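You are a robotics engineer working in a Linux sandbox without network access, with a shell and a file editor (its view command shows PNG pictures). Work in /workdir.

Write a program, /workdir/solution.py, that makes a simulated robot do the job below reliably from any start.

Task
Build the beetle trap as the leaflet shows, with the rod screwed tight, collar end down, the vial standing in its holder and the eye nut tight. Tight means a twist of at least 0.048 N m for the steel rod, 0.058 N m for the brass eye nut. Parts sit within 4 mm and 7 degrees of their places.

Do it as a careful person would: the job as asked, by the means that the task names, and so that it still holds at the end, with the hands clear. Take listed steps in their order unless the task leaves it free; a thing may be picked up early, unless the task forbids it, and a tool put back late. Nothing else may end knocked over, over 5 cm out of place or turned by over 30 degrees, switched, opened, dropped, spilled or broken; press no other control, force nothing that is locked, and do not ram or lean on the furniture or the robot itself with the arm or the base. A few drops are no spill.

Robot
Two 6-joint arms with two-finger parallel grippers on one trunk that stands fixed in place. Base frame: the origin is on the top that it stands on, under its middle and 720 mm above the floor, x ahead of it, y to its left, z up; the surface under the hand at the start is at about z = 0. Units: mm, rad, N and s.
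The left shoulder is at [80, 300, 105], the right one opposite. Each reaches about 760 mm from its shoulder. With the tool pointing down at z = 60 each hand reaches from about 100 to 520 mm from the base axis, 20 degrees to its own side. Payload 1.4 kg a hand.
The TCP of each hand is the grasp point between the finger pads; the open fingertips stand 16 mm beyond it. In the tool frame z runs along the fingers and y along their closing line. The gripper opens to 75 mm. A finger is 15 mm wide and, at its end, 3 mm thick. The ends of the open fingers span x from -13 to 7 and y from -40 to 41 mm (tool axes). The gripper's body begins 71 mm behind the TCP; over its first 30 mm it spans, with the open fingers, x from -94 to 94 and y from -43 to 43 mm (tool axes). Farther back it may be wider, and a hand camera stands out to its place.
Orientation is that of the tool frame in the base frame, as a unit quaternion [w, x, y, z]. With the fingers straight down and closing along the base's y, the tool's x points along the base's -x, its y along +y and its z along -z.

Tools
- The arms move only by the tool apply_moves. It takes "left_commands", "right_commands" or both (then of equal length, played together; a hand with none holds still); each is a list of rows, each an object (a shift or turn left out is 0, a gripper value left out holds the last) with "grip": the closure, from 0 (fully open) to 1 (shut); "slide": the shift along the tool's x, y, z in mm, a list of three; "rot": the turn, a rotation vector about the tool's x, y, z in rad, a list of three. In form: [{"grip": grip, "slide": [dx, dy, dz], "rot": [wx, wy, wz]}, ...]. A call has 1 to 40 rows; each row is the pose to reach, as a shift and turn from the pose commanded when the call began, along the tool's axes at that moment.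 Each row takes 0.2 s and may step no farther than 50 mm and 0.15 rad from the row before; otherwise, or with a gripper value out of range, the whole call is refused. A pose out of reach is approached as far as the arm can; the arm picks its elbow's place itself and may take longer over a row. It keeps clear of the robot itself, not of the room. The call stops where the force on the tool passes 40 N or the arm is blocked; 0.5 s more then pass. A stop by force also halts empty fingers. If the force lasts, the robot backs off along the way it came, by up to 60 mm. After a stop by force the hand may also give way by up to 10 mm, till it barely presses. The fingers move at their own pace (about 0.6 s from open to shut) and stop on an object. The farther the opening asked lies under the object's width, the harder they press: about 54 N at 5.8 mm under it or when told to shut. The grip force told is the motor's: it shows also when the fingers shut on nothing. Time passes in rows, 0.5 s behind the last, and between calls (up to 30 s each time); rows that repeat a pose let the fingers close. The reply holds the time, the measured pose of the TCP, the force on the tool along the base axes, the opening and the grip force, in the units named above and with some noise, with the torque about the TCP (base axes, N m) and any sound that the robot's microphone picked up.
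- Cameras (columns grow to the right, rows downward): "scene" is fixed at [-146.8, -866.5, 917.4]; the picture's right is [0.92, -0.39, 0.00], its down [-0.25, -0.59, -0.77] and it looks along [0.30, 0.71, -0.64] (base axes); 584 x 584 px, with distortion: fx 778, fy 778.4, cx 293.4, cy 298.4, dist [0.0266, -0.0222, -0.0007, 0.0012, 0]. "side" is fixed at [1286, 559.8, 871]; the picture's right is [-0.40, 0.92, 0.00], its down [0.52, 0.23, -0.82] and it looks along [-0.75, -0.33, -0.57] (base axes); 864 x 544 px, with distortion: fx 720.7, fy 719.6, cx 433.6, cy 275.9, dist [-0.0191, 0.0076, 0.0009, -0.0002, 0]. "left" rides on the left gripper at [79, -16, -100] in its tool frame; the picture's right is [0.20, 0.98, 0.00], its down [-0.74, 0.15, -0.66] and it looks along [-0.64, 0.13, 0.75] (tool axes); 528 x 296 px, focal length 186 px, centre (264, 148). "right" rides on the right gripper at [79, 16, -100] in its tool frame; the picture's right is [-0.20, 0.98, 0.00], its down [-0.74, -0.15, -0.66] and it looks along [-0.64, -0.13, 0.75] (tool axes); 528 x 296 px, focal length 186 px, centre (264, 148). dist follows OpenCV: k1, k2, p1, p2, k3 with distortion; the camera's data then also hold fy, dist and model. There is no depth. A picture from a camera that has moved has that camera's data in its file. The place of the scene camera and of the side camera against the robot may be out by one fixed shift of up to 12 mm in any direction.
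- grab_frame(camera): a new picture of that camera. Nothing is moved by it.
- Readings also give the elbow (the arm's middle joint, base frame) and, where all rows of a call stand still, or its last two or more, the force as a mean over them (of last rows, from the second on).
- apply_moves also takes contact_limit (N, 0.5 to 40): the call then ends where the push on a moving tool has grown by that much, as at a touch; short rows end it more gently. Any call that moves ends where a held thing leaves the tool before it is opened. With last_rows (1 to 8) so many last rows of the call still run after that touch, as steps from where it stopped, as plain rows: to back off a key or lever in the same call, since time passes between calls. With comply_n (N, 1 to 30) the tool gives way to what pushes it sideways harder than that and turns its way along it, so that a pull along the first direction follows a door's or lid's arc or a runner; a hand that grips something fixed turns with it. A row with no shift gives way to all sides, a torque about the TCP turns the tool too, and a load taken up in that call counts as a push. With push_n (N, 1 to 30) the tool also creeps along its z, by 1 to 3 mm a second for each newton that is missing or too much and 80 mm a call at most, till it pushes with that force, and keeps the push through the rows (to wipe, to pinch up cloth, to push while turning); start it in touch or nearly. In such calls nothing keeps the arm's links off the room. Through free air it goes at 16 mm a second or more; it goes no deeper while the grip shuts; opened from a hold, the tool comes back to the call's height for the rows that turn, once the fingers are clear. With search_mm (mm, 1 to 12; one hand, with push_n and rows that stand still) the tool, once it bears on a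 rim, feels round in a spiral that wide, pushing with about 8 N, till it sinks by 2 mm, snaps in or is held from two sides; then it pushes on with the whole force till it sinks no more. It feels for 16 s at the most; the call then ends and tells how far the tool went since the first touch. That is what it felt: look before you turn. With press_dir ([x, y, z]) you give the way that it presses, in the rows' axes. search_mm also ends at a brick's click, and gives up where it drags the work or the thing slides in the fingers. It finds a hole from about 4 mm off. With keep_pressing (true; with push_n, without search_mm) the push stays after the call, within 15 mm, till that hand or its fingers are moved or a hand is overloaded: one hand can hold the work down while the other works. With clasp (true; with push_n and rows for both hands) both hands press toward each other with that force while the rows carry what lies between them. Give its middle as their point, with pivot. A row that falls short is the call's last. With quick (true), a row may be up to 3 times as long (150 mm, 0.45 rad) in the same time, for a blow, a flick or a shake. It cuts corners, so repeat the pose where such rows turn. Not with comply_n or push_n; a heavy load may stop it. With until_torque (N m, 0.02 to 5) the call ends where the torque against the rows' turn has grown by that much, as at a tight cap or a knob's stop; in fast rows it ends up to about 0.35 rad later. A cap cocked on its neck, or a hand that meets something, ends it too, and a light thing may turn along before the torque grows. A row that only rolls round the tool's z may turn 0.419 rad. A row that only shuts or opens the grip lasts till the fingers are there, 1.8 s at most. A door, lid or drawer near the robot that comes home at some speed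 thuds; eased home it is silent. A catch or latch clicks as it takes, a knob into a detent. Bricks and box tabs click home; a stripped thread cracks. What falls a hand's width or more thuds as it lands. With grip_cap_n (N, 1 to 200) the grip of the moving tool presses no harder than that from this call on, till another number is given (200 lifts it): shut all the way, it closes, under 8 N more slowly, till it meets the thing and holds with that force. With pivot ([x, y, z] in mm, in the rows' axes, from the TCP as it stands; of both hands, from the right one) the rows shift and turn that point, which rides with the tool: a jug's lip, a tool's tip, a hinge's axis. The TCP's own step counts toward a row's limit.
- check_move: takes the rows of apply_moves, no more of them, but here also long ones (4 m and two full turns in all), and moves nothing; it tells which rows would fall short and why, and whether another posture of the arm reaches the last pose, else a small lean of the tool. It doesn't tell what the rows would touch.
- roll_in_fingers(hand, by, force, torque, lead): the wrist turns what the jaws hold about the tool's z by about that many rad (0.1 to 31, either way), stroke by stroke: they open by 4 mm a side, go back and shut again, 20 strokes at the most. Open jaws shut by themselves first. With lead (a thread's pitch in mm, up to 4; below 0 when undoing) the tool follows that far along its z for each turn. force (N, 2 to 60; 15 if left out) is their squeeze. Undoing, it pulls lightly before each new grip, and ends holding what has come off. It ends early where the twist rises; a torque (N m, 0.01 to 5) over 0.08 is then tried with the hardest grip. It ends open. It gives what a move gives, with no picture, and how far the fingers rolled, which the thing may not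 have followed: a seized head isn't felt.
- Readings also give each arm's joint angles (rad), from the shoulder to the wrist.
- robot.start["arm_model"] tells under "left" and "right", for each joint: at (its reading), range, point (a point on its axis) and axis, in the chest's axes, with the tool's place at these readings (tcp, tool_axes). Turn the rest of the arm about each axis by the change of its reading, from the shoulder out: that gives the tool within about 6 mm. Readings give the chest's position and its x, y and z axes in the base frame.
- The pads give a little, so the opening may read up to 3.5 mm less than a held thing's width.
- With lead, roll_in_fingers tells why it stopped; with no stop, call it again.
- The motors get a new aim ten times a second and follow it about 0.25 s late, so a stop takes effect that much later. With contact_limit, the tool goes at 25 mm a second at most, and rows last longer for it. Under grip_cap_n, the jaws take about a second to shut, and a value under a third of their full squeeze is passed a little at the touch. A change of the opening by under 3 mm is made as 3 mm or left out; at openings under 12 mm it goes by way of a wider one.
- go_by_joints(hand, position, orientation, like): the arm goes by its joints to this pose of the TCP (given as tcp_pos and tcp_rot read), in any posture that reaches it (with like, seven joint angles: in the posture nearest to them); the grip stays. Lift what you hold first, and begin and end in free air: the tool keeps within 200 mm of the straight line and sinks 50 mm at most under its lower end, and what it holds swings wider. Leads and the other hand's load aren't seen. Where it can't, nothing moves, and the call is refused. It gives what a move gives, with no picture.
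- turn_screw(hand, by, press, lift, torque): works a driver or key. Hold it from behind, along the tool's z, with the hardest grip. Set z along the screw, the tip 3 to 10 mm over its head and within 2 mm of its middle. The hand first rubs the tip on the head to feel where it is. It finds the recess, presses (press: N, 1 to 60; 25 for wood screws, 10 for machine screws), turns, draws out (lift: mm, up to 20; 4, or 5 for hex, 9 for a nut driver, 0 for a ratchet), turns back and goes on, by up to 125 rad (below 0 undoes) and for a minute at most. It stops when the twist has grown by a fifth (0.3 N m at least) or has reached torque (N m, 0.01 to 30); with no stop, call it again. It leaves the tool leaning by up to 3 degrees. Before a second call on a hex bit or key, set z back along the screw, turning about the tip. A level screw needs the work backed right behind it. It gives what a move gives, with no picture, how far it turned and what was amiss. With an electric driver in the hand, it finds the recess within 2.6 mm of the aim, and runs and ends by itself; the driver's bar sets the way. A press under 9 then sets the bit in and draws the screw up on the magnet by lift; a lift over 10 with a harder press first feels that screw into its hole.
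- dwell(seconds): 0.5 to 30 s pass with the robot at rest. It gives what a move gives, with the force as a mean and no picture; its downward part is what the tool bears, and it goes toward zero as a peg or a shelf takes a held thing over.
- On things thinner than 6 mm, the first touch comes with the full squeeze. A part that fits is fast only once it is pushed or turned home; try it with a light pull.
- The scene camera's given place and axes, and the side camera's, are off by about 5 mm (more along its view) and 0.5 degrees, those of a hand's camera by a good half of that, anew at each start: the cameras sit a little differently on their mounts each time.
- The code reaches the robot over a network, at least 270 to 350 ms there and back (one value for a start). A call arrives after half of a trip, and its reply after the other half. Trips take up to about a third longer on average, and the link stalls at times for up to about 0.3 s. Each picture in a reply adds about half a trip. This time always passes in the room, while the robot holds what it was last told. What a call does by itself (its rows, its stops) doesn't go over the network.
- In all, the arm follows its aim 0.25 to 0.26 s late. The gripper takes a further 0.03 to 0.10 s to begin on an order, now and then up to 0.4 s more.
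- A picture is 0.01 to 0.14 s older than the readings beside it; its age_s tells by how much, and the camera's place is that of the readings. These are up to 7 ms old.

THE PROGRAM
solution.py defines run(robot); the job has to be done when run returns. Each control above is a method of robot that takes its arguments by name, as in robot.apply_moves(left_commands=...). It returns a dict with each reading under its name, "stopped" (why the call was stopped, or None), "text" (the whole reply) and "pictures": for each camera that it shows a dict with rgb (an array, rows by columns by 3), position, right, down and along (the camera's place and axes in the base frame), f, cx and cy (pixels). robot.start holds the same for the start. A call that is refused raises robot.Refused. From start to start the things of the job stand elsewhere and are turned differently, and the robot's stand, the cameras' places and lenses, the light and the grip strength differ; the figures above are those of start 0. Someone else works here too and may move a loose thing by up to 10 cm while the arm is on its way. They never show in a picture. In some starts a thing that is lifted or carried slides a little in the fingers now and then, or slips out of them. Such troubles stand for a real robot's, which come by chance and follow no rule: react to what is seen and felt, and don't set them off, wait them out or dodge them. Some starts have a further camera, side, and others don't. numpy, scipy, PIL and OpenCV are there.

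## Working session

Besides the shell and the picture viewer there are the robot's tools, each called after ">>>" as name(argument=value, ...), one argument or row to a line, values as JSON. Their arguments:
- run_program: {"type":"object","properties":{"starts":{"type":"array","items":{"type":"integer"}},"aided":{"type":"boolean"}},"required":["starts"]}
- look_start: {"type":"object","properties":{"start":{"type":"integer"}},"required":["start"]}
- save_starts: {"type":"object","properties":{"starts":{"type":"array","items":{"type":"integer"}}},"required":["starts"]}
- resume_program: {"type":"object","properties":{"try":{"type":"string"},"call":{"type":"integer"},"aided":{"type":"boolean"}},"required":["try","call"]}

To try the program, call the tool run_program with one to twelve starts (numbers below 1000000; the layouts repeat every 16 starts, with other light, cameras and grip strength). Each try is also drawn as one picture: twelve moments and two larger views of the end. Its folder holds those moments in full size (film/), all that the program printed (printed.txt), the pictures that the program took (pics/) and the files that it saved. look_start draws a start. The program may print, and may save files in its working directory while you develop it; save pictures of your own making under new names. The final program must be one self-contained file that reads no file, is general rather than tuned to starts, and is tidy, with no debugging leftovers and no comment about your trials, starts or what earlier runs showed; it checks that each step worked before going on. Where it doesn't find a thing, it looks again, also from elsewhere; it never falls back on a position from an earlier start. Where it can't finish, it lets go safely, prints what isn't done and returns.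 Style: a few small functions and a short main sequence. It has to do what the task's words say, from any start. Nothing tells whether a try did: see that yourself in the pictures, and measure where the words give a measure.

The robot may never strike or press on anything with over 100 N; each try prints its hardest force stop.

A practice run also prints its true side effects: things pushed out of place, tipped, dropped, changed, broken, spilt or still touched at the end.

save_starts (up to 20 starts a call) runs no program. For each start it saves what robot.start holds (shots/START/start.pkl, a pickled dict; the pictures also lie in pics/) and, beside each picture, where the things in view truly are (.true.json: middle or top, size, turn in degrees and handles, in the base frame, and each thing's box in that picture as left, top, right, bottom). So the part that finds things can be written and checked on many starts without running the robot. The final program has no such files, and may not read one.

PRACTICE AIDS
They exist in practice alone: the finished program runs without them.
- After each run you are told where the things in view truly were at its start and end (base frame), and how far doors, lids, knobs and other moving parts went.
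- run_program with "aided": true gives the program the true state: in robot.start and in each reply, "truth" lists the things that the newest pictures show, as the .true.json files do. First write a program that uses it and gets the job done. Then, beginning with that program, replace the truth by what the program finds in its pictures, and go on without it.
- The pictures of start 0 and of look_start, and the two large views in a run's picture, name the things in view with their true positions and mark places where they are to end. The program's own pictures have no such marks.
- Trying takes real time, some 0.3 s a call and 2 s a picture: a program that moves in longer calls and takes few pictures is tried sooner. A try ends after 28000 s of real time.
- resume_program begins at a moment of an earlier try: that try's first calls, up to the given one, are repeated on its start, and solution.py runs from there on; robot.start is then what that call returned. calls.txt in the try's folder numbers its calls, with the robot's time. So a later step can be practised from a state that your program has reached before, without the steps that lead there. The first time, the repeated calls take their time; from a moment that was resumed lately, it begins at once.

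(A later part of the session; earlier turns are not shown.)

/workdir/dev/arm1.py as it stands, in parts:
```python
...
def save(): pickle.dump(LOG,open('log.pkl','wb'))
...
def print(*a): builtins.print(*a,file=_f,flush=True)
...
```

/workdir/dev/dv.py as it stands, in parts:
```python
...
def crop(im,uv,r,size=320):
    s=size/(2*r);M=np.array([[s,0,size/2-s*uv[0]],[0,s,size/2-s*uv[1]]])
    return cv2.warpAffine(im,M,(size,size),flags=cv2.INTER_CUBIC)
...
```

>>> run_program(
  starts=[100,101,102,103,104,105,106,107,108,109,110,111],
)

```text
start 100: the program ran to its end; ended at 1686 s after 842 calls; force stops 0; side effects: none; picture: runs/033_start100/film.png
truly, at the start (base frame, mm): white collecting cup middle [294.0, 119.0, 25.0], turned -177.0 degrees; green strainer middle [142.0, -3.0, 8.0], turned -61.0 degrees; black spacer middle [249.0, 37.0, 8.0], turned -148.0 degrees; red funnel middle [149.0, 191.0, 16.0], turned 86.0 degrees; black spacer middle [302.0, 28.0, 8.0], turned -28.0 degrees; red funnel middle [315.0, 384.0, 24.0], turned 105.0 degrees; black spacer middle [231.0, -188.0, 16.0], turned -32.0 degrees; red funnel middle [507.0, 551.0, 16.0], turned 14.0 degrees; yellow lure holder middle [517.0, -280.0, 19.0], turned -122.0 degrees; brown lure vial middle [296.0, -201.0, 24.0], turned -47.0 degrees; white rain roof middle [414.0, -19.0, 19.0], turned 179.0 degrees; steel rod middle [367.0, 271.0, 24.0], turned -90.0 degrees; brass eye nut middle [394.0, -182.0, 17.0], turned 115.0 degrees; funnel board middle [365.0, 360.0, 15.0], turned -90.0 degrees; roof board middle [365.0, -130.0, 15.0], turned -90.0 degrees; beetle trap leaflet middle [616.0, 115.0, 133.0], turned -90.0 degrees
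truly, at the end (base frame, mm): white collecting cup middle [304.0, 122.0, 25.0], turned -148.0 degrees; green strainer middle [304.0, 123.0, 33.0], turned -91.0 degrees; black spacer middle [303.0, 123.0, 97.0], turned 143.0 degrees; red funnel middle [304.0, 122.0, 169.0], turned 2.0 degrees; black spacer middle [304.0, 122.0, 49.0], turned -52.0 degrees; red funnel middle [303.0, 123.0, 73.0], turned -22.0 degrees; black spacer middle [303.0, 122.0, 145.0], turned -48.0 degrees; red funnel middle [304.0, 122.0, 121.0], turned -112.0 degrees; yellow lure holder middle [291.0, 131.0, 203.0], turned 146.0 degrees; brown lure vial middle [281.0, 136.0, 204.0], turned -66.0 degrees; white rain roof middle [304.0, 122.0, 233.0], turned 96.0 degrees; steel rod middle [304.0, 122.0, 133.0], turned -97.0 degrees; brass eye nut middle [304.0, 122.0, 266.0], turned -65.0 degrees; funnel board middle [365.0, 360.0, 15.0], turned -90.0 degrees; corn mill crank middle [160.0, -579.0, 185.0], turned to -0.0 degrees (shut 0.0, open 360.0); roof board middle [365.0, -130.0, 15.0], turned -90.0 degrees
truly, parts that move: corn mill crank turns from 0 (shut) to 360 (open) degrees: -0 at the start, -0 to -0 on the way, -0 at the end
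Trouble: the fingers missed the holder.

start 101: the program ran to its end; ended at 1533 s after 766 calls; force stops 0; side effects: none; picture: runs/033_start101/film.png
truly, at the start (base frame, mm): white collecting cup middle [390.0, 62.0, 25.0], turned -79.0 degrees; green strainer middle [238.0, 114.0, 8.0], turned 41.0 degrees; black spacer middle [190.0, -228.0, 9.0], turned -89.0 degrees; red funnel middle [199.0, 362.0, 22.0], turned -77.0 degrees; black spacer middle [149.0, -347.0, 8.0], turned -41.0 degrees; red funnel middle [407.0, 297.0, 24.0], turned 171.0 degrees; black spacer middle [248.0, -295.0, 16.0], turned 81.0 degrees; red funnel middle [341.0, 466.0, 16.0], turned -158.0 degrees; yellow lure holder middle [335.0, -280.0, 27.0], turned 108.0 degrees; brown lure vial middle [256.0, -333.0, 16.0], turned 18.0 degrees; white rain roof middle [430.0, -135.0, 19.0], turned -90.0 degrees; steel rod middle [367.0, 221.0, 24.0], turned -90.0 degrees; brass eye nut middle [195.0, -54.0, 12.0], turned 145.0 degrees; funnel board middle [365.0, 310.0, 15.0], turned -90.0 degrees; roof board middle [365.0, -180.0, 15.0], turned -90.0 degrees; beetle trap leaflet middle [616.0, 65.0, 133.0], turned -90.0 degrees
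truly, at the end (base frame, mm): white collecting cup middle [387.0, 51.0, 25.0], turned 111.0 degrees; green strainer middle [387.0, 52.0, 33.0], turned -56.0 degrees; black spacer middle [387.0, 51.0, 145.0], turned -41.0 degrees; red funnel middle [387.0, 51.0, 121.0], turned 81.0 degrees; black spacer middle [387.0, 50.0, 97.0], turned 36.0 degrees; red funnel middle [387.0, 51.0, 168.0], turned 64.0 degrees; black spacer middle [387.0, 52.0, 49.0], turned 17.0 degrees; red funnel middle [387.0, 52.0, 73.0], turned 106.0 degrees; yellow lure holder middle [399.0, 61.0, 203.0], turned 38.0 degrees; brown lure vial middle [408.0, 67.0, 204.0], turned -27.0 degrees; white rain roof middle [387.0, 51.0, 233.0], turned -170.0 degrees; steel rod middle [387.0, 51.0, 133.0], turned 67.0 degrees; brass eye nut middle [387.0, 51.0, 266.0], turned 177.0 degrees; funnel board middle [365.0, 310.0, 15.0], turned -90.0 degrees; roof board middle [365.0, -180.0, 15.0], turned -90.0 degrees; corn mill crank middle [160.0, -629.0, 185.0], turned to -0.0 degrees (shut 0.0, open 360.0)
truly, parts that move: corn mill crank turns from 0 (shut) to 360 (open) degrees: -0 at the start, -0 to -0 on the way, -0 at the end

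start 102: the program ran to its end; ended at 1700 s after 846 calls; force stops 0; side effects: none; picture: runs/033_start102/film.png
truly, at the start (base frame, mm): white collecting cup middle [329.0, 25.0, 25.0], turned 124.0 degrees; green strainer middle [377.0, -409.0, 8.0], turned 153.0 degrees; black spacer middle [219.0, -139.0, 16.0], turned 61.0 degrees; red funnel middle [130.0, 78.0, 16.0], turned 86.0 degrees; black spacer middle [230.0, -76.0, 8.0], turned 106.0 degrees; red funnel middle [318.0, 289.0, 24.0], turned 6.0 degrees; black spacer middle [232.0, -291.0, 16.0], turned 168.0 degrees; red funnel middle [465.0, 446.0, 16.0], turned 49.0 degrees; yellow lure holder middle [154.0, -383.0, 19.0], turned -70.0 degrees; brown lure vial middle [285.0, -386.0, 9.0], turned 2.0 degrees; white rain roof middle [430.0, -185.0, 19.0], turned -90.0 degrees; steel rod middle [367.0, 171.0, 24.0], turned -90.0 degrees; brass eye nut middle [227.0, -251.0, 17.0], turned 55.0 degrees; funnel board middle [365.0, 260.0, 15.0], turned -90.0 degrees; roof board middle [365.0, -230.0, 15.0], turned -90.0 degrees; beetle trap leaflet middle [616.0, 15.0, 133.0], turned -90.0 degrees
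truly, at the end (base frame, mm): white collecting cup middle [335.0, 30.0, 25.0], turned -140.0 degrees; green strainer middle [335.0, 30.0, 33.0], turned 14.0 degrees; black spacer middle [336.0, 30.0, 145.0], turned -151.0 degrees; red funnel middle [335.0, 30.0, 168.0], turned -152.0 degrees; black spacer middle [335.0, 29.0, 97.0], turned -113.0 degrees; red funnel middle [335.0, 29.0, 73.0], turned 129.0 degrees; black spacer middle [335.0, 30.0, 49.0], turned -22.0 degrees; red funnel middle [335.0, 30.0, 121.0], turned 113.0 degrees; yellow lure holder middle [335.0, 15.0, 203.0], turned -88.0 degrees; brown lure vial middle [336.0, 3.0, 204.0], turned 157.0 degrees; white rain roof middle [335.0, 30.0, 233.0], turned 17.0 degrees; steel rod middle [335.0, 30.0, 133.0], turned -36.0 degrees; brass eye nut middle [335.0, 30.0, 266.0], turned 136.0 degrees; funnel board middle [365.0, 260.0, 15.0], turned -90.0 degrees; roof board middle [365.0, -230.0, 15.0], turned -90.0 degrees; corn mill crank middle [160.0, -679.0, 185.0], turned to -0.0 degrees (shut 0.0, open 360.0)
truly, parts that move: corn mill crank turns from 0 (shut) to 360 (open) degrees: -0 at the start, -0 to -0 on the way, -0 at the end
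Trouble: the funnel has been moved.

start 103: the program ran to its end; ended at 1613 s after 799 calls; force stops 0; side effects: none; picture: runs/033_start103/film.png
truly, at the start (base frame, mm): white collecting cup middle [323.0, 13.0, 25.0], turned 99.0 degrees; green strainer middle [145.0, -396.0, 8.0], turned 48.0 degrees; black spacer middle [506.0, -406.0, 8.0], turned -98.0 degrees; red funnel middle [127.0, 140.0, 16.0], turned 122.0 degrees; black spacer middle [408.0, -341.0, 16.0], turned 173.0 degrees; red funnel middle [365.0, 252.0, 24.0], turned -90.0 degrees; black spacer middle [256.0, -378.0, 8.0], turned -44.0 degrees; red funnel middle [467.0, 375.0, 24.0], turned -96.0 degrees; yellow lure holder middle [193.0, -111.0, 23.0], turned 132.0 degrees; brown lure vial middle [293.0, -295.0, 24.0], turned -166.0 degrees; white rain roof middle [437.0, -145.0, 19.0], turned 84.0 degrees; steel rod middle [367.0, 171.0, 24.0], turned -90.0 degrees; brass eye nut middle [491.0, -268.0, 17.0], turned 143.0 degrees; funnel board middle [365.0, 260.0, 15.0], turned -90.0 degrees; roof board middle [365.0, -230.0, 15.0], turned -90.0 degrees; beetle trap leaflet middle [616.0, 15.0, 133.0], turned -90.0 degrees
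truly, at the end (base frame, mm): white collecting cup middle [273.0, 79.0, 25.0], turned -13.0 degrees; green strainer middle [273.0, 79.0, 33.0], turned 33.0 degrees; black spacer middle [273.0, 79.0, 145.0], turned -102.0 degrees; red funnel middle [273.0, 80.0, 168.0], turned 11.0 degrees; black spacer middle [273.0, 78.0, 49.0], turned 172.0 degrees; red funnel middle [274.0, 78.0, 73.0], turned 162.0 degrees; black spacer middle [273.0, 79.0, 97.0], turned -9.0 degrees; red funnel middle [273.0, 79.0, 121.0], turned 139.0 degrees; yellow lure holder middle [282.0, 92.0, 203.0], turned 57.0 degrees; brown lure vial middle [289.0, 102.0, 204.0], turned 146.0 degrees; white rain roof middle [273.0, 79.0, 233.0], turned 41.0 degrees; steel rod middle [273.0, 79.0, 133.0], turned 113.0 degrees; brass eye nut middle [273.0, 79.0, 266.0], turned 167.0 degrees; funnel board middle [365.0, 260.0, 15.0], turned -90.0 degrees; roof board middle [365.0, -230.0, 15.0], turned -90.0 degrees; corn mill crank middle [160.0, -679.0, 185.0], turned to -0.0 degrees (shut 0.0, open 360.0)
truly, parts that move: corn mill crank turns from 0 (shut) to 360 (open) degrees: -0 at the start, -0 to -0 on the way, -0 at the end

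start 104: the program ran to its end; ended at 1469 s after 729 calls; force stops 0; side effects: none; picture: runs/033_start104/film.png
truly, at the start (base frame, mm): white collecting cup middle [373.0, -102.0, 25.0], turned 52.0 degrees; green strainer middle [141.0, -473.0, 8.0], turned 168.0 degrees; black spacer middle [387.0, -400.0, 16.0], turned -94.0 degrees; red funnel middle [199.0, 185.0, 22.0], turned 164.0 degrees; black spacer middle [214.0, -115.0, 8.0], turned -169.0 degrees; red funnel middle [405.0, 161.0, 24.0], turned -94.0 degrees; black spacer middle [294.0, -484.0, 8.0], turned 166.0 degrees; red funnel middle [421.0, 359.0, 16.0], turned 61.0 degrees; yellow lure holder middle [137.0, -229.0, 19.0], turned 179.0 degrees; brown lure vial middle [228.0, -481.0, 16.0], turned 29.0 degrees; white rain roof middle [443.0, -287.0, 19.0], turned -90.0 degrees; steel rod middle [367.0, 71.0, 24.0], turned -90.0 degrees; brass eye nut middle [304.0, -369.0, 17.0], turned -23.0 degrees; roof board middle [365.0, -330.0, 15.0], turned -90.0 degrees; funnel board middle [365.0, 160.0, 15.0], turned -90.0 degrees; beetle trap leaflet middle [616.0, -85.0, 133.0], turned -90.0 degrees
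truly, at the end (base frame, mm): white collecting cup middle [381.0, -96.0, 25.0], turned -166.0 degrees; black spacer middle [380.0, -96.0, 49.0], turned -170.0 degrees; red funnel middle [381.0, -97.0, 121.0], turned -3.0 degrees; black spacer middle [381.0, -96.0, 97.0], turned 85.0 degrees; red funnel middle [381.0, -97.0, 169.0], turned 129.0 degrees; black spacer middle [381.0, -96.0, 145.0], turned 105.0 degrees; red funnel middle [380.0, -97.0, 73.0], turned -135.0 degrees; yellow lure holder middle [383.0, -81.0, 204.0], turned 80.0 degrees; brown lure vial middle [385.0, -71.0, 204.0], turned -27.0 degrees; white rain roof middle [380.0, -97.0, 233.0], turned 148.0 degrees; steel rod middle [381.0, -96.0, 133.0], turned -5.0 degrees; brass eye nut middle [381.0, -96.0, 266.0], turned -148.0 degrees; roof board middle [365.0, -330.0, 15.0], turned -90.0 degrees; funnel board middle [365.0, 160.0, 15.0], turned -90.0 degrees; beetle trap leaflet middle [616.0, -85.0, 133.0], turned -90.0 degrees
truly, parts that move: corn mill crank turns from 0 (shut) to 360 (open) degrees: -0 at the start, -0 to -0 on the way, -0 at the end

start 105: the program ran to its end; ended at 1702 s after 792 calls; force stops 0; side effects: none; picture: runs/033_start105/film.png
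truly, at the start (base frame, mm): white collecting cup middle [329.0, -158.0, 25.0], turned -60.0 degrees; green strainer middle [394.0, -532.0, 16.0], turned 148.0 degrees; black spacer middle [276.0, -262.0, 8.0], turned 149.0 degrees; red funnel middle [194.0, 182.0, 21.0], turned -27.0 degrees; black spacer middle [585.0, -432.0, 8.0], turned -18.0 degrees; red funnel middle [329.0, 107.0, 24.0], turned -88.0 degrees; black spacer middle [243.0, -525.0, 16.0], turned -90.0 degrees; red funnel middle [445.0, 197.0, 21.0], turned 0.0 degrees; yellow lure holder middle [75.0, -511.0, 19.0], turned 108.0 degrees; brown lure vial middle [314.0, -549.0, 24.0], turned 101.0 degrees; white rain roof middle [430.0, -385.0, 19.0], turned -90.0 degrees; steel rod middle [367.0, -29.0, 24.0], turned -90.0 degrees; brass eye nut middle [368.0, -617.0, 9.0], turned 92.0 degrees; corn mill crank middle [160.0, -879.0, 185.0], turned to -0.0 degrees (shut 0.0, open 360.0); funnel board middle [365.0, 60.0, 15.0], turned -90.0 degrees; roof board middle [365.0, -430.0, 15.0], turned -90.0 degrees
truly, at the end (base frame, mm): white collecting cup middle [325.0, -149.0, 25.0], turned 149.0 degrees; green strainer middle [325.0, -149.0, 33.0], turned 113.0 degrees; black spacer middle [325.0, -148.0, 97.0], turned 73.0 degrees; red funnel middle [325.0, -148.0, 121.0], turned -173.0 degrees; black spacer middle [325.0, -149.0, 145.0], turned -78.0 degrees; red funnel middle [325.0, -149.0, 73.0], turned 145.0 degrees; black spacer middle [324.0, -149.0, 49.0], turned -107.0 degrees; red funnel middle [325.0, -148.0, 169.0], turned -127.0 degrees; yellow lure holder middle [323.0, -133.0, 204.0], turned 99.0 degrees; brown lure vial middle [321.0, -122.0, 204.0], turned 52.0 degrees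; white rain roof middle [325.0, -149.0, 233.0], turned 148.0 degrees; steel rod middle [325.0, -149.0, 133.0], turned 59.0 degrees; brass eye nut middle [325.0, -149.0, 266.0], turned -116.0 degrees; roof board middle [365.0, -430.0, 15.0], turned -90.0 degrees; beetle trap leaflet middle [616.0, -185.0, 133.0], turned -90.0 degrees; funnel board middle [365.0, 60.0, 15.0], turned -90.0 degrees
truly, parts that move: corn mill crank turns from 0 (shut) to 360 (open) degrees: -0 at the start, -0 to -0 on the way, -0 at the end; mailer left inner wall turns from 90 (shut) to 0 (open) degrees: 0 at the start, 0 to 0 on the way, 0 at the end
Trouble: no hand gets at the spacer.

start 106: the program ran to its end; ended at 1550 s after 730 calls; force stops 0; side effects: none; picture: runs/033_start106/film.png
truly, at the start (base frame, mm): white collecting cup middle [382.0, 87.0, 25.0], turned -107.0 degrees; green strainer middle [76.0, -86.0, 8.0], turned -172.0 degrees; black spacer middle [260.0, -328.0, 8.0], turned 146.0 degrees; red funnel middle [211.0, 412.0, 24.0], turned -36.0 degrees; black spacer middle [232.0, 81.0, 8.0], turned -150.0 degrees; red funnel middle [365.0, 352.0, 24.0], turned -90.0 degrees; black spacer middle [266.0, -225.0, 16.0], turned -94.0 degrees; red funnel middle [460.0, 422.0, 24.0], turned -90.0 degrees; yellow lure holder middle [159.0, -105.0, 19.0], turned -50.0 degrees; brown lure vial middle [278.0, -189.0, 24.0], turned 0.0 degrees; white rain roof middle [430.0, -85.0, 19.0], turned -90.0 degrees; steel rod middle [367.0, 271.0, 24.0], turned -90.0 degrees; brass eye nut middle [425.0, -304.0, 9.0], turned 79.0 degrees; funnel board middle [365.0, 360.0, 15.0], turned -90.0 degrees; roof board middle [365.0,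 -130.0, 15.0], turned -90.0 degrees; beetle trap leaflet middle [616.0, 115.0, 133.0], turned -90.0 degrees
truly, at the end (base frame, mm): white collecting cup middle [404.0, 100.0, 25.0], turned 170.0 degrees; green strainer middle [403.0, 100.0, 33.0], turned -118.0 degrees; black spacer middle [404.0, 101.0, 97.0], turned -127.0 degrees; red funnel middle [403.0, 101.0, 121.0], turned -153.0 degrees; black spacer middle [403.0, 101.0, 49.0], turned -162.0 degrees; red funnel middle [403.0, 100.0, 73.0], turned -146.0 degrees; black spacer middle [404.0, 100.0, 145.0], turned -60.0 degrees; red funnel middle [403.0, 100.0, 169.0], turned -168.0 degrees; yellow lure holder middle [401.0, 116.0, 204.0], turned 98.0 degrees; brown lure vial middle [400.0, 126.0, 204.0], turned 11.0 degrees; white rain roof middle [404.0, 99.0, 233.0], turned -111.0 degrees; steel rod middle [404.0, 100.0, 133.0], turned 158.0 degrees; brass eye nut middle [404.0, 100.0, 266.0], turned -49.0 degrees; funnel board middle [365.0, 360.0, 15.0], turned -90.0 degrees; corn mill crank middle [160.0, -579.0, 185.0], turned to -0.0 degrees (shut 0.0, open 360.0); roof board middle [365.0, -130.0, 15.0], turned -90.0 degrees
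truly, parts that move: corn mill crank turns from 0 (shut) to 360 (open) degrees: -0 at the start, -0 to -0 on the way, -0 at the end

start 107: the program ran to its end; ended at 1544 s after 754 calls; force stops 0; side effects: none; picture: runs/033_start107/film.png
truly, at the start (base frame, mm): white collecting cup middle [333.0, 159.0, 25.0], turned 100.0 degrees; green strainer middle [303.0, -78.0, 16.0], turned 151.0 degrees; black spacer middle [391.0, 56.0, 8.0], turned 59.0 degrees; red funnel middle [267.0, 422.0, 24.0], turned -90.0 degrees; black spacer middle [426.0, -235.0, 16.0], turned -136.0 degrees; red funnel middle [365.0, 352.0, 24.0], turned -90.0 degrees; black spacer middle [268.0, -241.0, 16.0], turned 148.0 degrees; red funnel middle [377.0, 471.0, 24.0], turned 92.0 degrees; yellow lure holder middle [410.0, -360.0, 19.0], turned -156.0 degrees; brown lure vial middle [314.0, -280.0, 16.0], turned 31.0 degrees; white rain roof middle [430.0, -85.0, 19.0], turned -90.0 degrees; steel rod middle [367.0, 271.0, 24.0], turned -90.0 degrees; brass eye nut middle [195.0, -124.0, 9.0], turned 176.0 degrees; funnel board middle [365.0, 360.0, 15.0], turned -90.0 degrees; roof board middle [365.0, -130.0, 15.0], turned -90.0 degrees; beetle trap leaflet middle [616.0, 115.0, 133.0], turned -90.0 degrees
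truly, at the end (base frame, mm): white collecting cup middle [340.0, 164.0, 25.0], turned -3.0 degrees; green strainer middle [341.0, 163.0, 33.0], turned 145.0 degrees; black spacer middle [340.0, 163.0, 97.0], turned -24.0 degrees; red funnel middle [340.0, 164.0, 121.0], turned 169.0 degrees; black spacer middle [341.0, 163.0, 49.0], turned -29.0 degrees; red funnel middle [341.0, 163.0, 73.0], turned -156.0 degrees; black spacer middle [340.0, 163.0, 145.0], turned 154.0 degrees; red funnel middle [340.0, 163.0, 169.0], turned 2.0 degrees; yellow lure holder middle [334.0, 178.0, 204.0], turned 111.0 degrees; brown lure vial middle [330.0, 188.0, 204.0], turned 23.0 degrees; white rain roof middle [340.0, 163.0, 233.0], turned -118.0 degrees; steel rod middle [340.0, 164.0, 133.0], turned 141.0 degrees; brass eye nut middle [340.0, 164.0, 266.0], turned -28.0 degrees; funnel board middle [365.0, 360.0, 15.0], turned -90.0 degrees; corn mill crank middle [160.0, -579.0, 185.0], turned to -0.0 degrees (shut 0.0, open 360.0); roof board middle [365.0, -130.0, 15.0], turned -90.0 degrees
truly, parts that move: corn mill crank turns from 0 (shut) to 360 (open) degrees: -0 at the start, -0 to -0 on the way, -0 at the end

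start 108: the program ran to its end; ended at 1580 s after 741 calls; force stops 0; side effects: none; picture: runs/033_start108/film.png
truly, at the start (base frame, mm): white collecting cup middle [363.0, 127.0, 25.0], turned 171.0 degrees; green strainer middle [191.0, -338.0, 8.0], turned 116.0 degrees; black spacer middle [176.0, 43.0, 8.0], turned -50.0 degrees; red funnel middle [157.0, 174.0, 16.0], turned -8.0 degrees; black spacer middle [247.0, 61.0, 8.0], turned -76.0 degrees; red funnel middle [344.0, 395.0, 24.0], turned 14.0 degrees; black spacer middle [243.0, -225.0, 16.0], turned -90.0 degrees; red funnel middle [483.0, 504.0, 20.0], turned -84.0 degrees; yellow lure holder middle [480.0, -237.0, 27.0], turned 147.0 degrees; brown lure vial middle [284.0, -218.0, 24.0], turned -55.0 degrees; white rain roof middle [430.0, -85.0, 19.0], turned -90.0 degrees; steel rod middle [367.0, 271.0, 24.0], turned -90.0 degrees; brass eye nut middle [318.0, -305.0, 9.0], turned -15.0 degrees; funnel board middle [365.0, 360.0, 15.0], turned -90.0 degrees; roof board middle [365.0, -130.0, 15.0], turned -90.0 degrees; beetle trap leaflet middle [616.0, 115.0, 133.0], turned -90.0 degrees
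truly, at the end (base frame, mm): white collecting cup middle [376.0, 133.0, 25.0], turned 83.0 degrees; green strainer middle [377.0, 133.0, 33.0], turned 143.0 degrees; black spacer middle [376.0, 134.0, 97.0], turned -87.0 degrees; red funnel middle [376.0, 133.0, 168.0], turned 21.0 degrees; black spacer middle [376.0, 133.0, 145.0], turned -141.0 degrees; red funnel middle [376.0, 133.0, 121.0], turned -76.0 degrees; black spacer middle [376.0, 134.0, 49.0], turned -68.0 degrees; red funnel middle [377.0, 133.0, 73.0], turned 143.0 degrees; yellow lure holder middle [374.0, 149.0, 203.0], turned 97.0 degrees; brown lure vial middle [372.0, 159.0, 204.0], turned -48.0 degrees; white rain roof middle [376.0, 133.0, 233.0], turned -132.0 degrees; steel rod middle [376.0, 133.0, 133.0], turned 154.0 degrees; brass eye nut middle [376.0, 133.0, 266.0], turned -53.0 degrees; funnel board middle [365.0, 360.0, 15.0], turned -90.0 degrees; corn mill crank middle [160.0, -579.0, 185.0], turned to -0.0 degrees (shut 0.0, open 360.0); roof board middle [365.0, -130.0, 15.0], turned -90.0 degrees
truly, parts that move: corn mill crank turns from 0 (shut) to 360 (open) degrees: -0 at the start, -0 to -0 on the way, -0 at the end

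start 109: the program ran to its end; ended at 1593 s after 765 calls; force stops 0; side effects: none; picture: runs/033_start109/film.png
truly, at the start (base frame, mm): white collecting cup middle [356.0, 26.0, 25.0], turned 133.0 degrees; green strainer middle [379.0, -401.0, 8.0], turned -71.0 degrees; black spacer middle [471.0, -282.0, 16.0], turned 159.0 degrees; red funnel middle [130.0, 110.0, 16.0], turned 123.0 degrees; black spacer middle [460.0, -39.0, 8.0], turned -115.0 degrees; red funnel middle [365.0, 252.0, 24.0], turned -90.0 degrees; black spacer middle [285.0, -287.0, 16.0], turned -74.0 degrees; red funnel middle [357.0, 415.0, 16.0], turned -28.0 degrees; yellow lure holder middle [296.0, -118.0, 27.0], turned 169.0 degrees; brown lure vial middle [227.0, -379.0, 16.0], turned 164.0 degrees; white rain roof middle [440.0, -177.0, 19.0], turned -178.0 degrees; steel rod middle [367.0, 171.0, 24.0], turned -90.0 degrees; brass eye nut middle [215.0, -50.0, 9.0], turned -147.0 degrees; funnel board middle [365.0, 260.0, 15.0], turned -90.0 degrees; roof board middle [365.0, -230.0, 15.0], turned -90.0 degrees; beetle trap leaflet middle [616.0, 15.0, 133.0], turned -90.0 degrees
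truly, at the end (base frame, mm): white collecting cup middle [363.0, 25.0, 25.0], turned -129.0 degrees; green strainer middle [362.0, 24.0, 33.0], turned 131.0 degrees; black spacer middle [362.0, 24.0, 97.0], turned -7.0 degrees; red funnel middle [362.0, 24.0, 121.0], turned -134.0 degrees; black spacer middle [362.0, 24.0, 145.0], turned 58.0 degrees; red funnel middle [362.0, 25.0, 73.0], turned 30.0 degrees; black spacer middle [363.0, 24.0, 49.0], turned 131.0 degrees; red funnel middle [362.0, 24.0, 169.0], turned 58.0 degrees; yellow lure holder middle [363.0, 9.0, 204.0], turned -85.0 degrees; brown lure vial middle [364.0, -3.0, 204.0], turned 72.0 degrees; white rain roof middle [362.0, 25.0, 233.0], turned -57.0 degrees; steel rod middle [363.0, 25.0, 133.0], turned -34.0 degrees; brass eye nut middle [363.0, 25.0, 266.0], turned 138.0 degrees; funnel board middle [365.0, 260.0, 15.0], turned -90.0 degrees; roof board middle [365.0, -230.0, 15.0], turned -90.0 degrees; corn mill crank middle [160.0, -679.0, 185.0], turned to -0.0 degrees (shut 0.0, open 360.0)
truly, parts that move: corn mill crank turns from 0 (shut) to 360 (open) degrees: -0 at the start, -0 to -0 on the way, -0 at the end

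start 110: the program ran to its end; ended at 1523 s after 726 calls; force stops 0; side effects: none; picture: runs/033_start110/film.png
truly, at the start (base frame, mm): white collecting cup middle [319.0, 1.0, 25.0], turned 143.0 degrees; green strainer middle [186.0, -47.0, 8.0], turned 107.0 degrees; black spacer middle [354.0, -419.0, 8.0], turned -43.0 degrees; red funnel middle [130.0, 130.0, 16.0], turned -4.0 degrees; black spacer middle [449.0, -37.0, 8.0], turned 115.0 degrees; red funnel middle [395.0, 260.0, 24.0], turned -84.0 degrees; black spacer middle [233.0, -383.0, 8.0], turned 155.0 degrees; red funnel middle [380.0, 393.0, 21.0], turned 103.0 degrees; yellow lure holder middle [407.0, -323.0, 27.0], turned -71.0 degrees; brown lure vial middle [263.0, -318.0, 24.0], turned 140.0 degrees; white rain roof middle [430.0, -185.0, 19.0], turned -90.0 degrees; steel rod middle [367.0, 171.0, 24.0], turned -90.0 degrees; brass eye nut middle [157.0, -173.0, 9.0], turned 20.0 degrees; funnel board middle [365.0, 260.0, 15.0], turned -90.0 degrees; roof board middle [365.0, -230.0, 15.0], turned -90.0 degrees; beetle trap leaflet middle [616.0, 15.0, 133.0], turned -90.0 degrees
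truly, at the end (base frame, mm): white collecting cup middle [319.0, 4.0, 25.0], turned 43.0 degrees; green strainer middle [320.0, 4.0, 33.0], turned 49.0 degrees; black spacer middle [319.0, 5.0, 49.0], turned 6.0 degrees; red funnel middle [320.0, 4.0, 73.0], turned -77.0 degrees; black spacer middle [319.0, 4.0, 145.0], turned 96.0 degrees; red funnel middle [319.0, 4.0, 121.0], turned -172.0 degrees; black spacer middle [319.0, 4.0, 97.0], turned -148.0 degrees; red funnel middle [319.0, 4.0, 169.0], turned -28.0 degrees; yellow lure holder middle [327.0, 18.0, 203.0], turned 60.0 degrees; brown lure vial middle [332.0, 28.0, 204.0], turned 129.0 degrees; white rain roof middle [319.0, 4.0, 233.0], turned -115.0 degrees; steel rod middle [319.0, 4.0, 133.0], turned 123.0 degrees; brass eye nut middle [319.0, 4.0, 266.0], turned -50.0 degrees; funnel board middle [365.0, 260.0, 15.0], turned -90.0 degrees; roof board middle [365.0, -230.0, 15.0], turned -90.0 degrees; corn mill crank middle [160.0, -679.0, 185.0], turned to -0.0 degrees (shut 0.0, open 360.0)
truly, parts that move: corn mill crank turns from 0 (shut) to 360 (open) degrees: -0 at the start, -0 to -0 on the way, -0 at the end

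start 111: the program ran to its end; ended at 1560 s after 745 calls; force stops 0; side effects: none; picture: runs/033_start111/film.png
truly, at the start (base frame, mm): white collecting cup middle [300.0, 54.0, 25.0], turned 88.0 degrees; green strainer middle [309.0, -102.0, 16.0], turned -175.0 degrees; black spacer middle [413.0, -295.0, 16.0], turned -72.0 degrees; red funnel middle [198.0, 385.0, 21.0], turned -161.0 degrees; black spacer middle [181.0, 5.0, 8.0], turned 118.0 degrees; red funnel middle [365.0, 302.0, 24.0], turned -90.0 degrees; black spacer middle [243.0, -275.0, 16.0], turned -90.0 degrees; red funnel middle [457.0, 483.0, 16.0], turned 136.0 degrees; yellow lure holder middle [309.0, -396.0, 19.0], turned -139.0 degrees; brown lure vial middle [294.0, -330.0, 16.0], turned -22.0 degrees; white rain roof middle [430.0, -135.0, 19.0], turned -90.0 degrees; steel rod middle [367.0, 221.0, 24.0], turned -90.0 degrees; brass eye nut middle [273.0, -202.0, 17.0], turned 46.0 degrees; funnel board middle [365.0, 310.0, 15.0], turned -90.0 degrees; roof board middle [365.0, -180.0, 15.0], turned -90.0 degrees; beetle trap leaflet middle [616.0, 65.0, 133.0], turned -90.0 degrees
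truly, at the end (base frame, mm): white collecting cup middle [312.0, 60.0, 25.0], turned -55.0 degrees; green strainer middle [312.0, 60.0, 33.0], turned 104.0 degrees; black spacer middle [312.0, 61.0, 145.0], turned -114.0 degrees; red funnel middle [311.0, 61.0, 168.0], turned -47.0 degrees; black spacer middle [312.0, 61.0, 97.0], turned 34.0 degrees; red funnel middle [312.0, 61.0, 73.0], turned 130.0 degrees; black spacer middle [312.0, 60.0, 49.0], turned -151.0 degrees; red funnel middle [312.0, 61.0, 121.0], turned -19.0 degrees; yellow lure holder middle [308.0, 77.0, 203.0], turned 101.0 degrees; brown lure vial middle [307.0, 87.0, 204.0], turned -62.0 degrees; white rain roof middle [312.0, 61.0, 233.0], turned -162.0 degrees; steel rod middle [312.0, 60.0, 133.0], turned 83.0 degrees; brass eye nut middle [312.0, 61.0, 266.0], turned -97.0 degrees; funnel board middle [365.0, 310.0, 15.0], turned -90.0 degrees; roof board middle [365.0, -180.0, 15.0], turned -90.0 degrees; corn mill crank middle [160.0, -629.0, 185.0], turned to -0.0 degrees (shut 0.0, open 360.0)
truly, parts that move: corn mill crank turns from 0 (shut) to 360 (open) degrees: -0 at the start, -0 to -0 on the way, -0 at the end; mailer tuck flap turns from 90 (shut) to 0 (open) degrees: -0 at the start, -0 to -0 on the way, -0 at the end
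```

```bash
cd /workdir && wc -l solution.py && cmp solution.py dev/final_a.py && echo same && grep -n "open(\|pickle\|truth\|#D" solution.py | head; ls runs | tail -14; for s in 100 102 103 104 105; do echo "== $s"; cat runs/033_start$s/printed.txt | head -20; done; ls runs/033_start103 runs/033_start103/film
```

```text
1824 solution.py
same
032_start6
032_start7
033_start100
033_start101
033_start102
033_start103
033_start104
033_start105
033_start106
033_start107
033_start108
033_start109
033_start110
033_start111
== 100
Trouble: the fingers missed the holder.
== 102
Trouble: the funnel has been moved.
== 103
== 104
== 105
Trouble: no hand gets at the spacer.
runs/033_start103:
calls.txt
film
film.png
pics
printed.txt
solution.py

runs/033_start103/film:
00_0s.png
01_38s.png
02_91s.png
03_168s.png
04_268s.png
05_369s.png
06_572s.png
07_785s.png
08_967s.png
09_1130s.png
10_1394s.png
11_1613s.png
```

View /workdir/runs/033_start103/film.png

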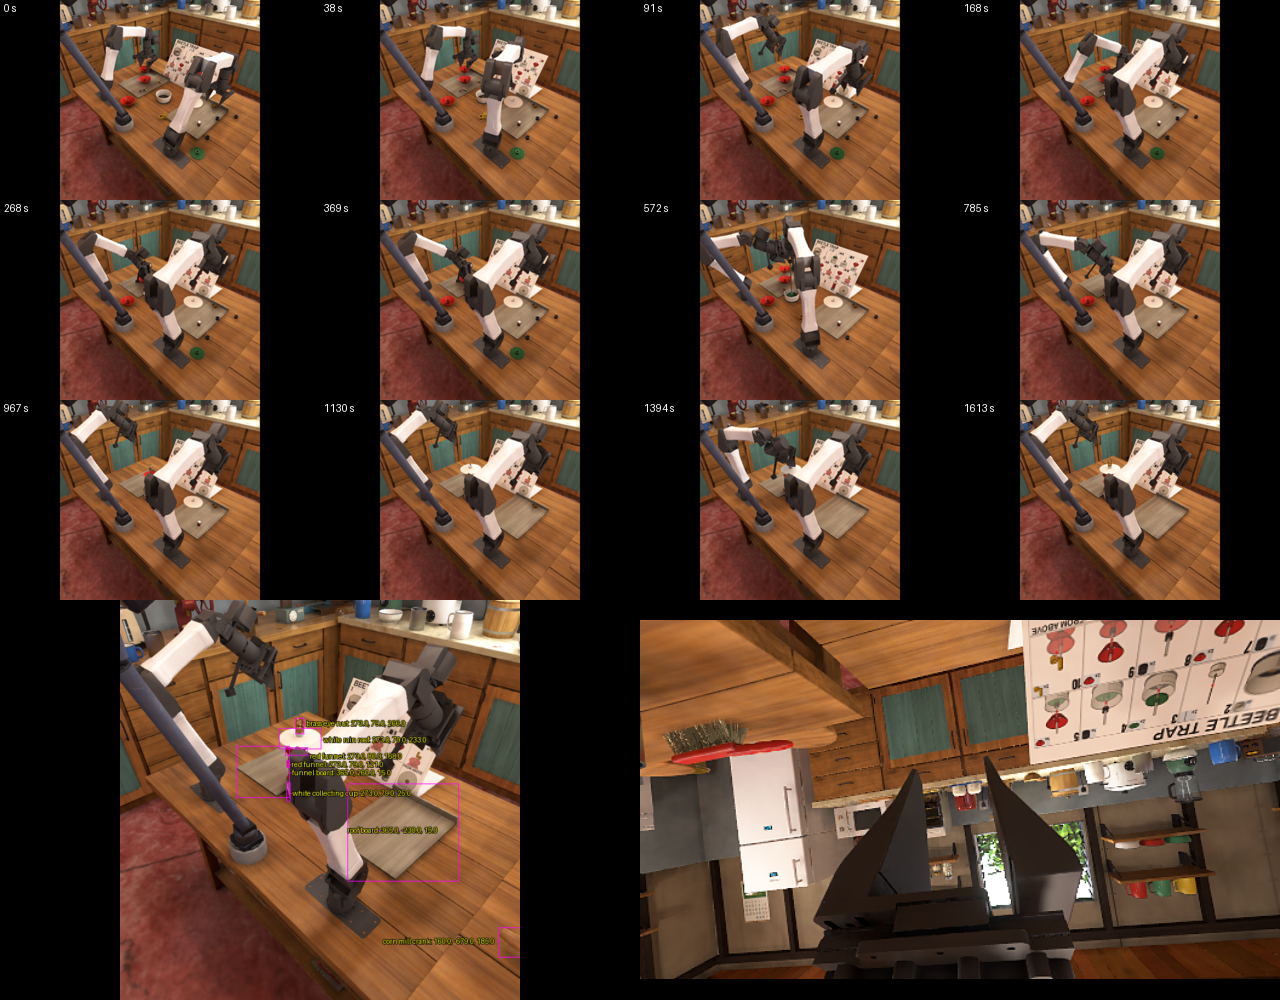

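View /workdir/runs/033_start104/film.png

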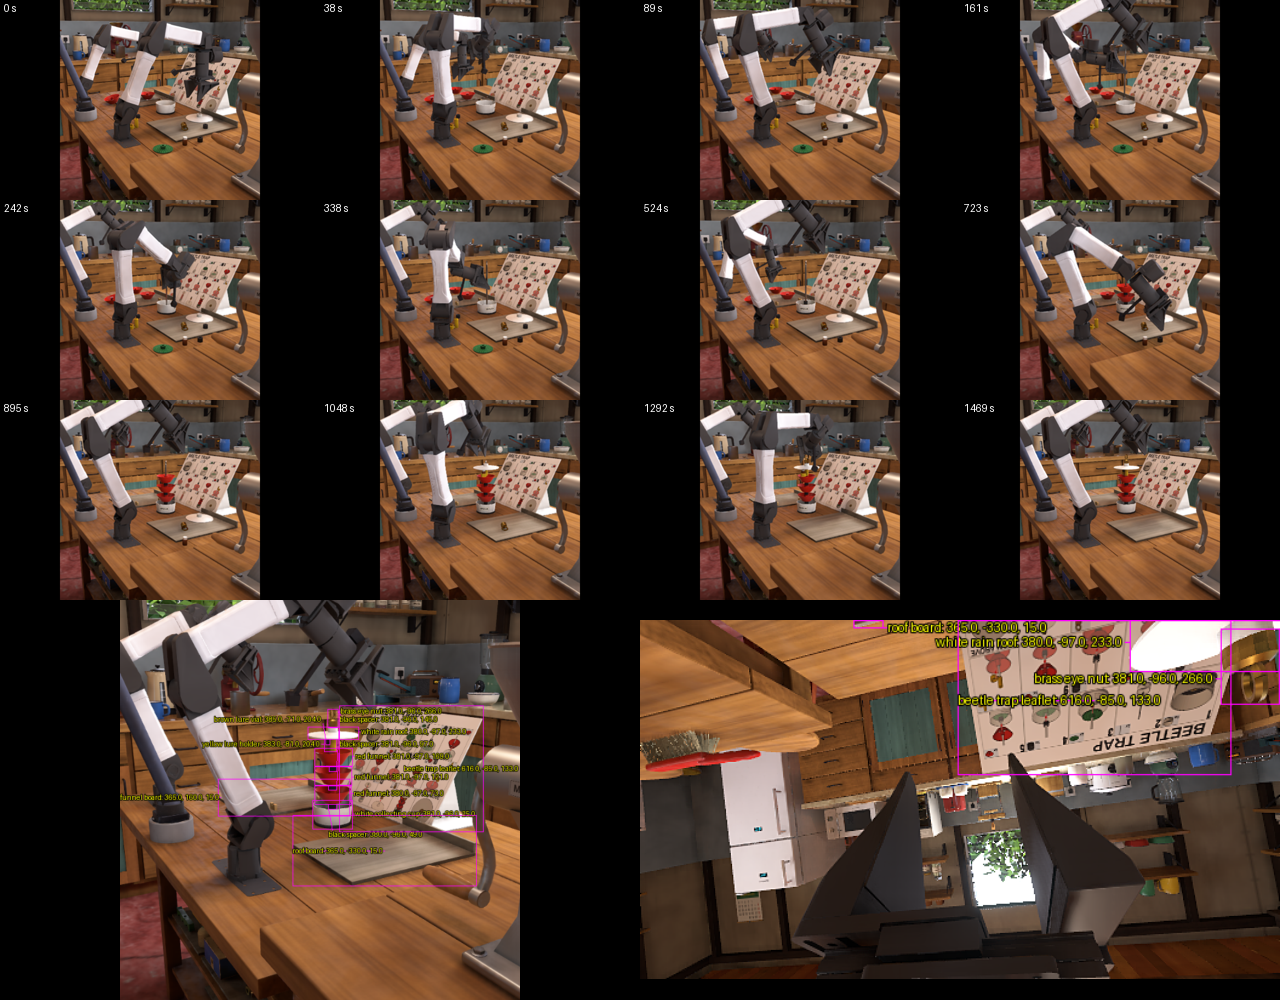

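```bash
cd /workdir && ls runs/033_start103/pics | grep -v json | head -80; ls runs/033_start103/pics | wc -l; head -5 runs/033_start103/calls.txt | cut -c1-200; ls runs/033_start104/pics | grep -v json | wc -l
```

```text
000_left.png
000_right.png
000_scene.png
000_side.png
003_right.png
006_right.png
008_right.png
011_right.png
013_right.png
016_right.png
018_right.png
021_right.png
023_right.png
026_right.png
028_right.png
031_right.png
033_right.png
036_right.png
039_left.png
042_left.png
044_left.png
047_left.png
049_left.png
052_left.png
054_left.png
057_left.png
059_left.png
062_left.png
064_left.png
067_left.png
069_left.png
072_left.png
076_left.png
079_left.png
081_left.png
083_left.png
086_left.png
088_left.png
091_left.png
093_left.png
095_left.png
101_left.png
113_right.png
116_right.png
120_right.png
123_right.png
136_left.png
221_left.png
224_left.png
227_right.png
229_right.png
251_right.png
264_left.png
266_left.png
272_right.png
288_left.png
289_right.png
291_right.png
292_left.png
313_left.png
316_right.png
318_right.png
324_right.png
335_left.png
336_right.png
339_right.png
340_left.png
358_left.png
360_left.png
362_left.png
367_left.png
377_right.png
378_left.png
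380_left.png
381_right.png
392_left.png
396_right.png
398_right.png
403_right.png
412_left.png
288
1 0.9 s go_by_joints
2 2.4 s apply_moves
3 2.7 s grab_frame
4 5.7 s apply_moves
5 6.0 s grab_frame
144
```

```bash
cd /workdir && ./py - <<'E'
from PIL import Image, ImageDraw
import glob
fs=sorted(glob.glob('runs/033_start103/film/*.png'))
W=Image.new('RGB',(4*330,3*330))
for i,f in enumerate(fs):
    im=Image.open(f).convert('RGB'); w,h=im.size
    c=im.crop((int(w*.3),int(h*.28),int(w*.66),int(h*.64))).resize((330,330),Image.LANCZOS)
    ImageDraw.Draw(c).text((4,4),f.split('/')[-1],fill=(255,255,0))
    W.paste(c,((i%4)*330,(i//4)*330))
W.save('/tmp/c103.png'); print(w,h)
E
```

```text
640 400
```

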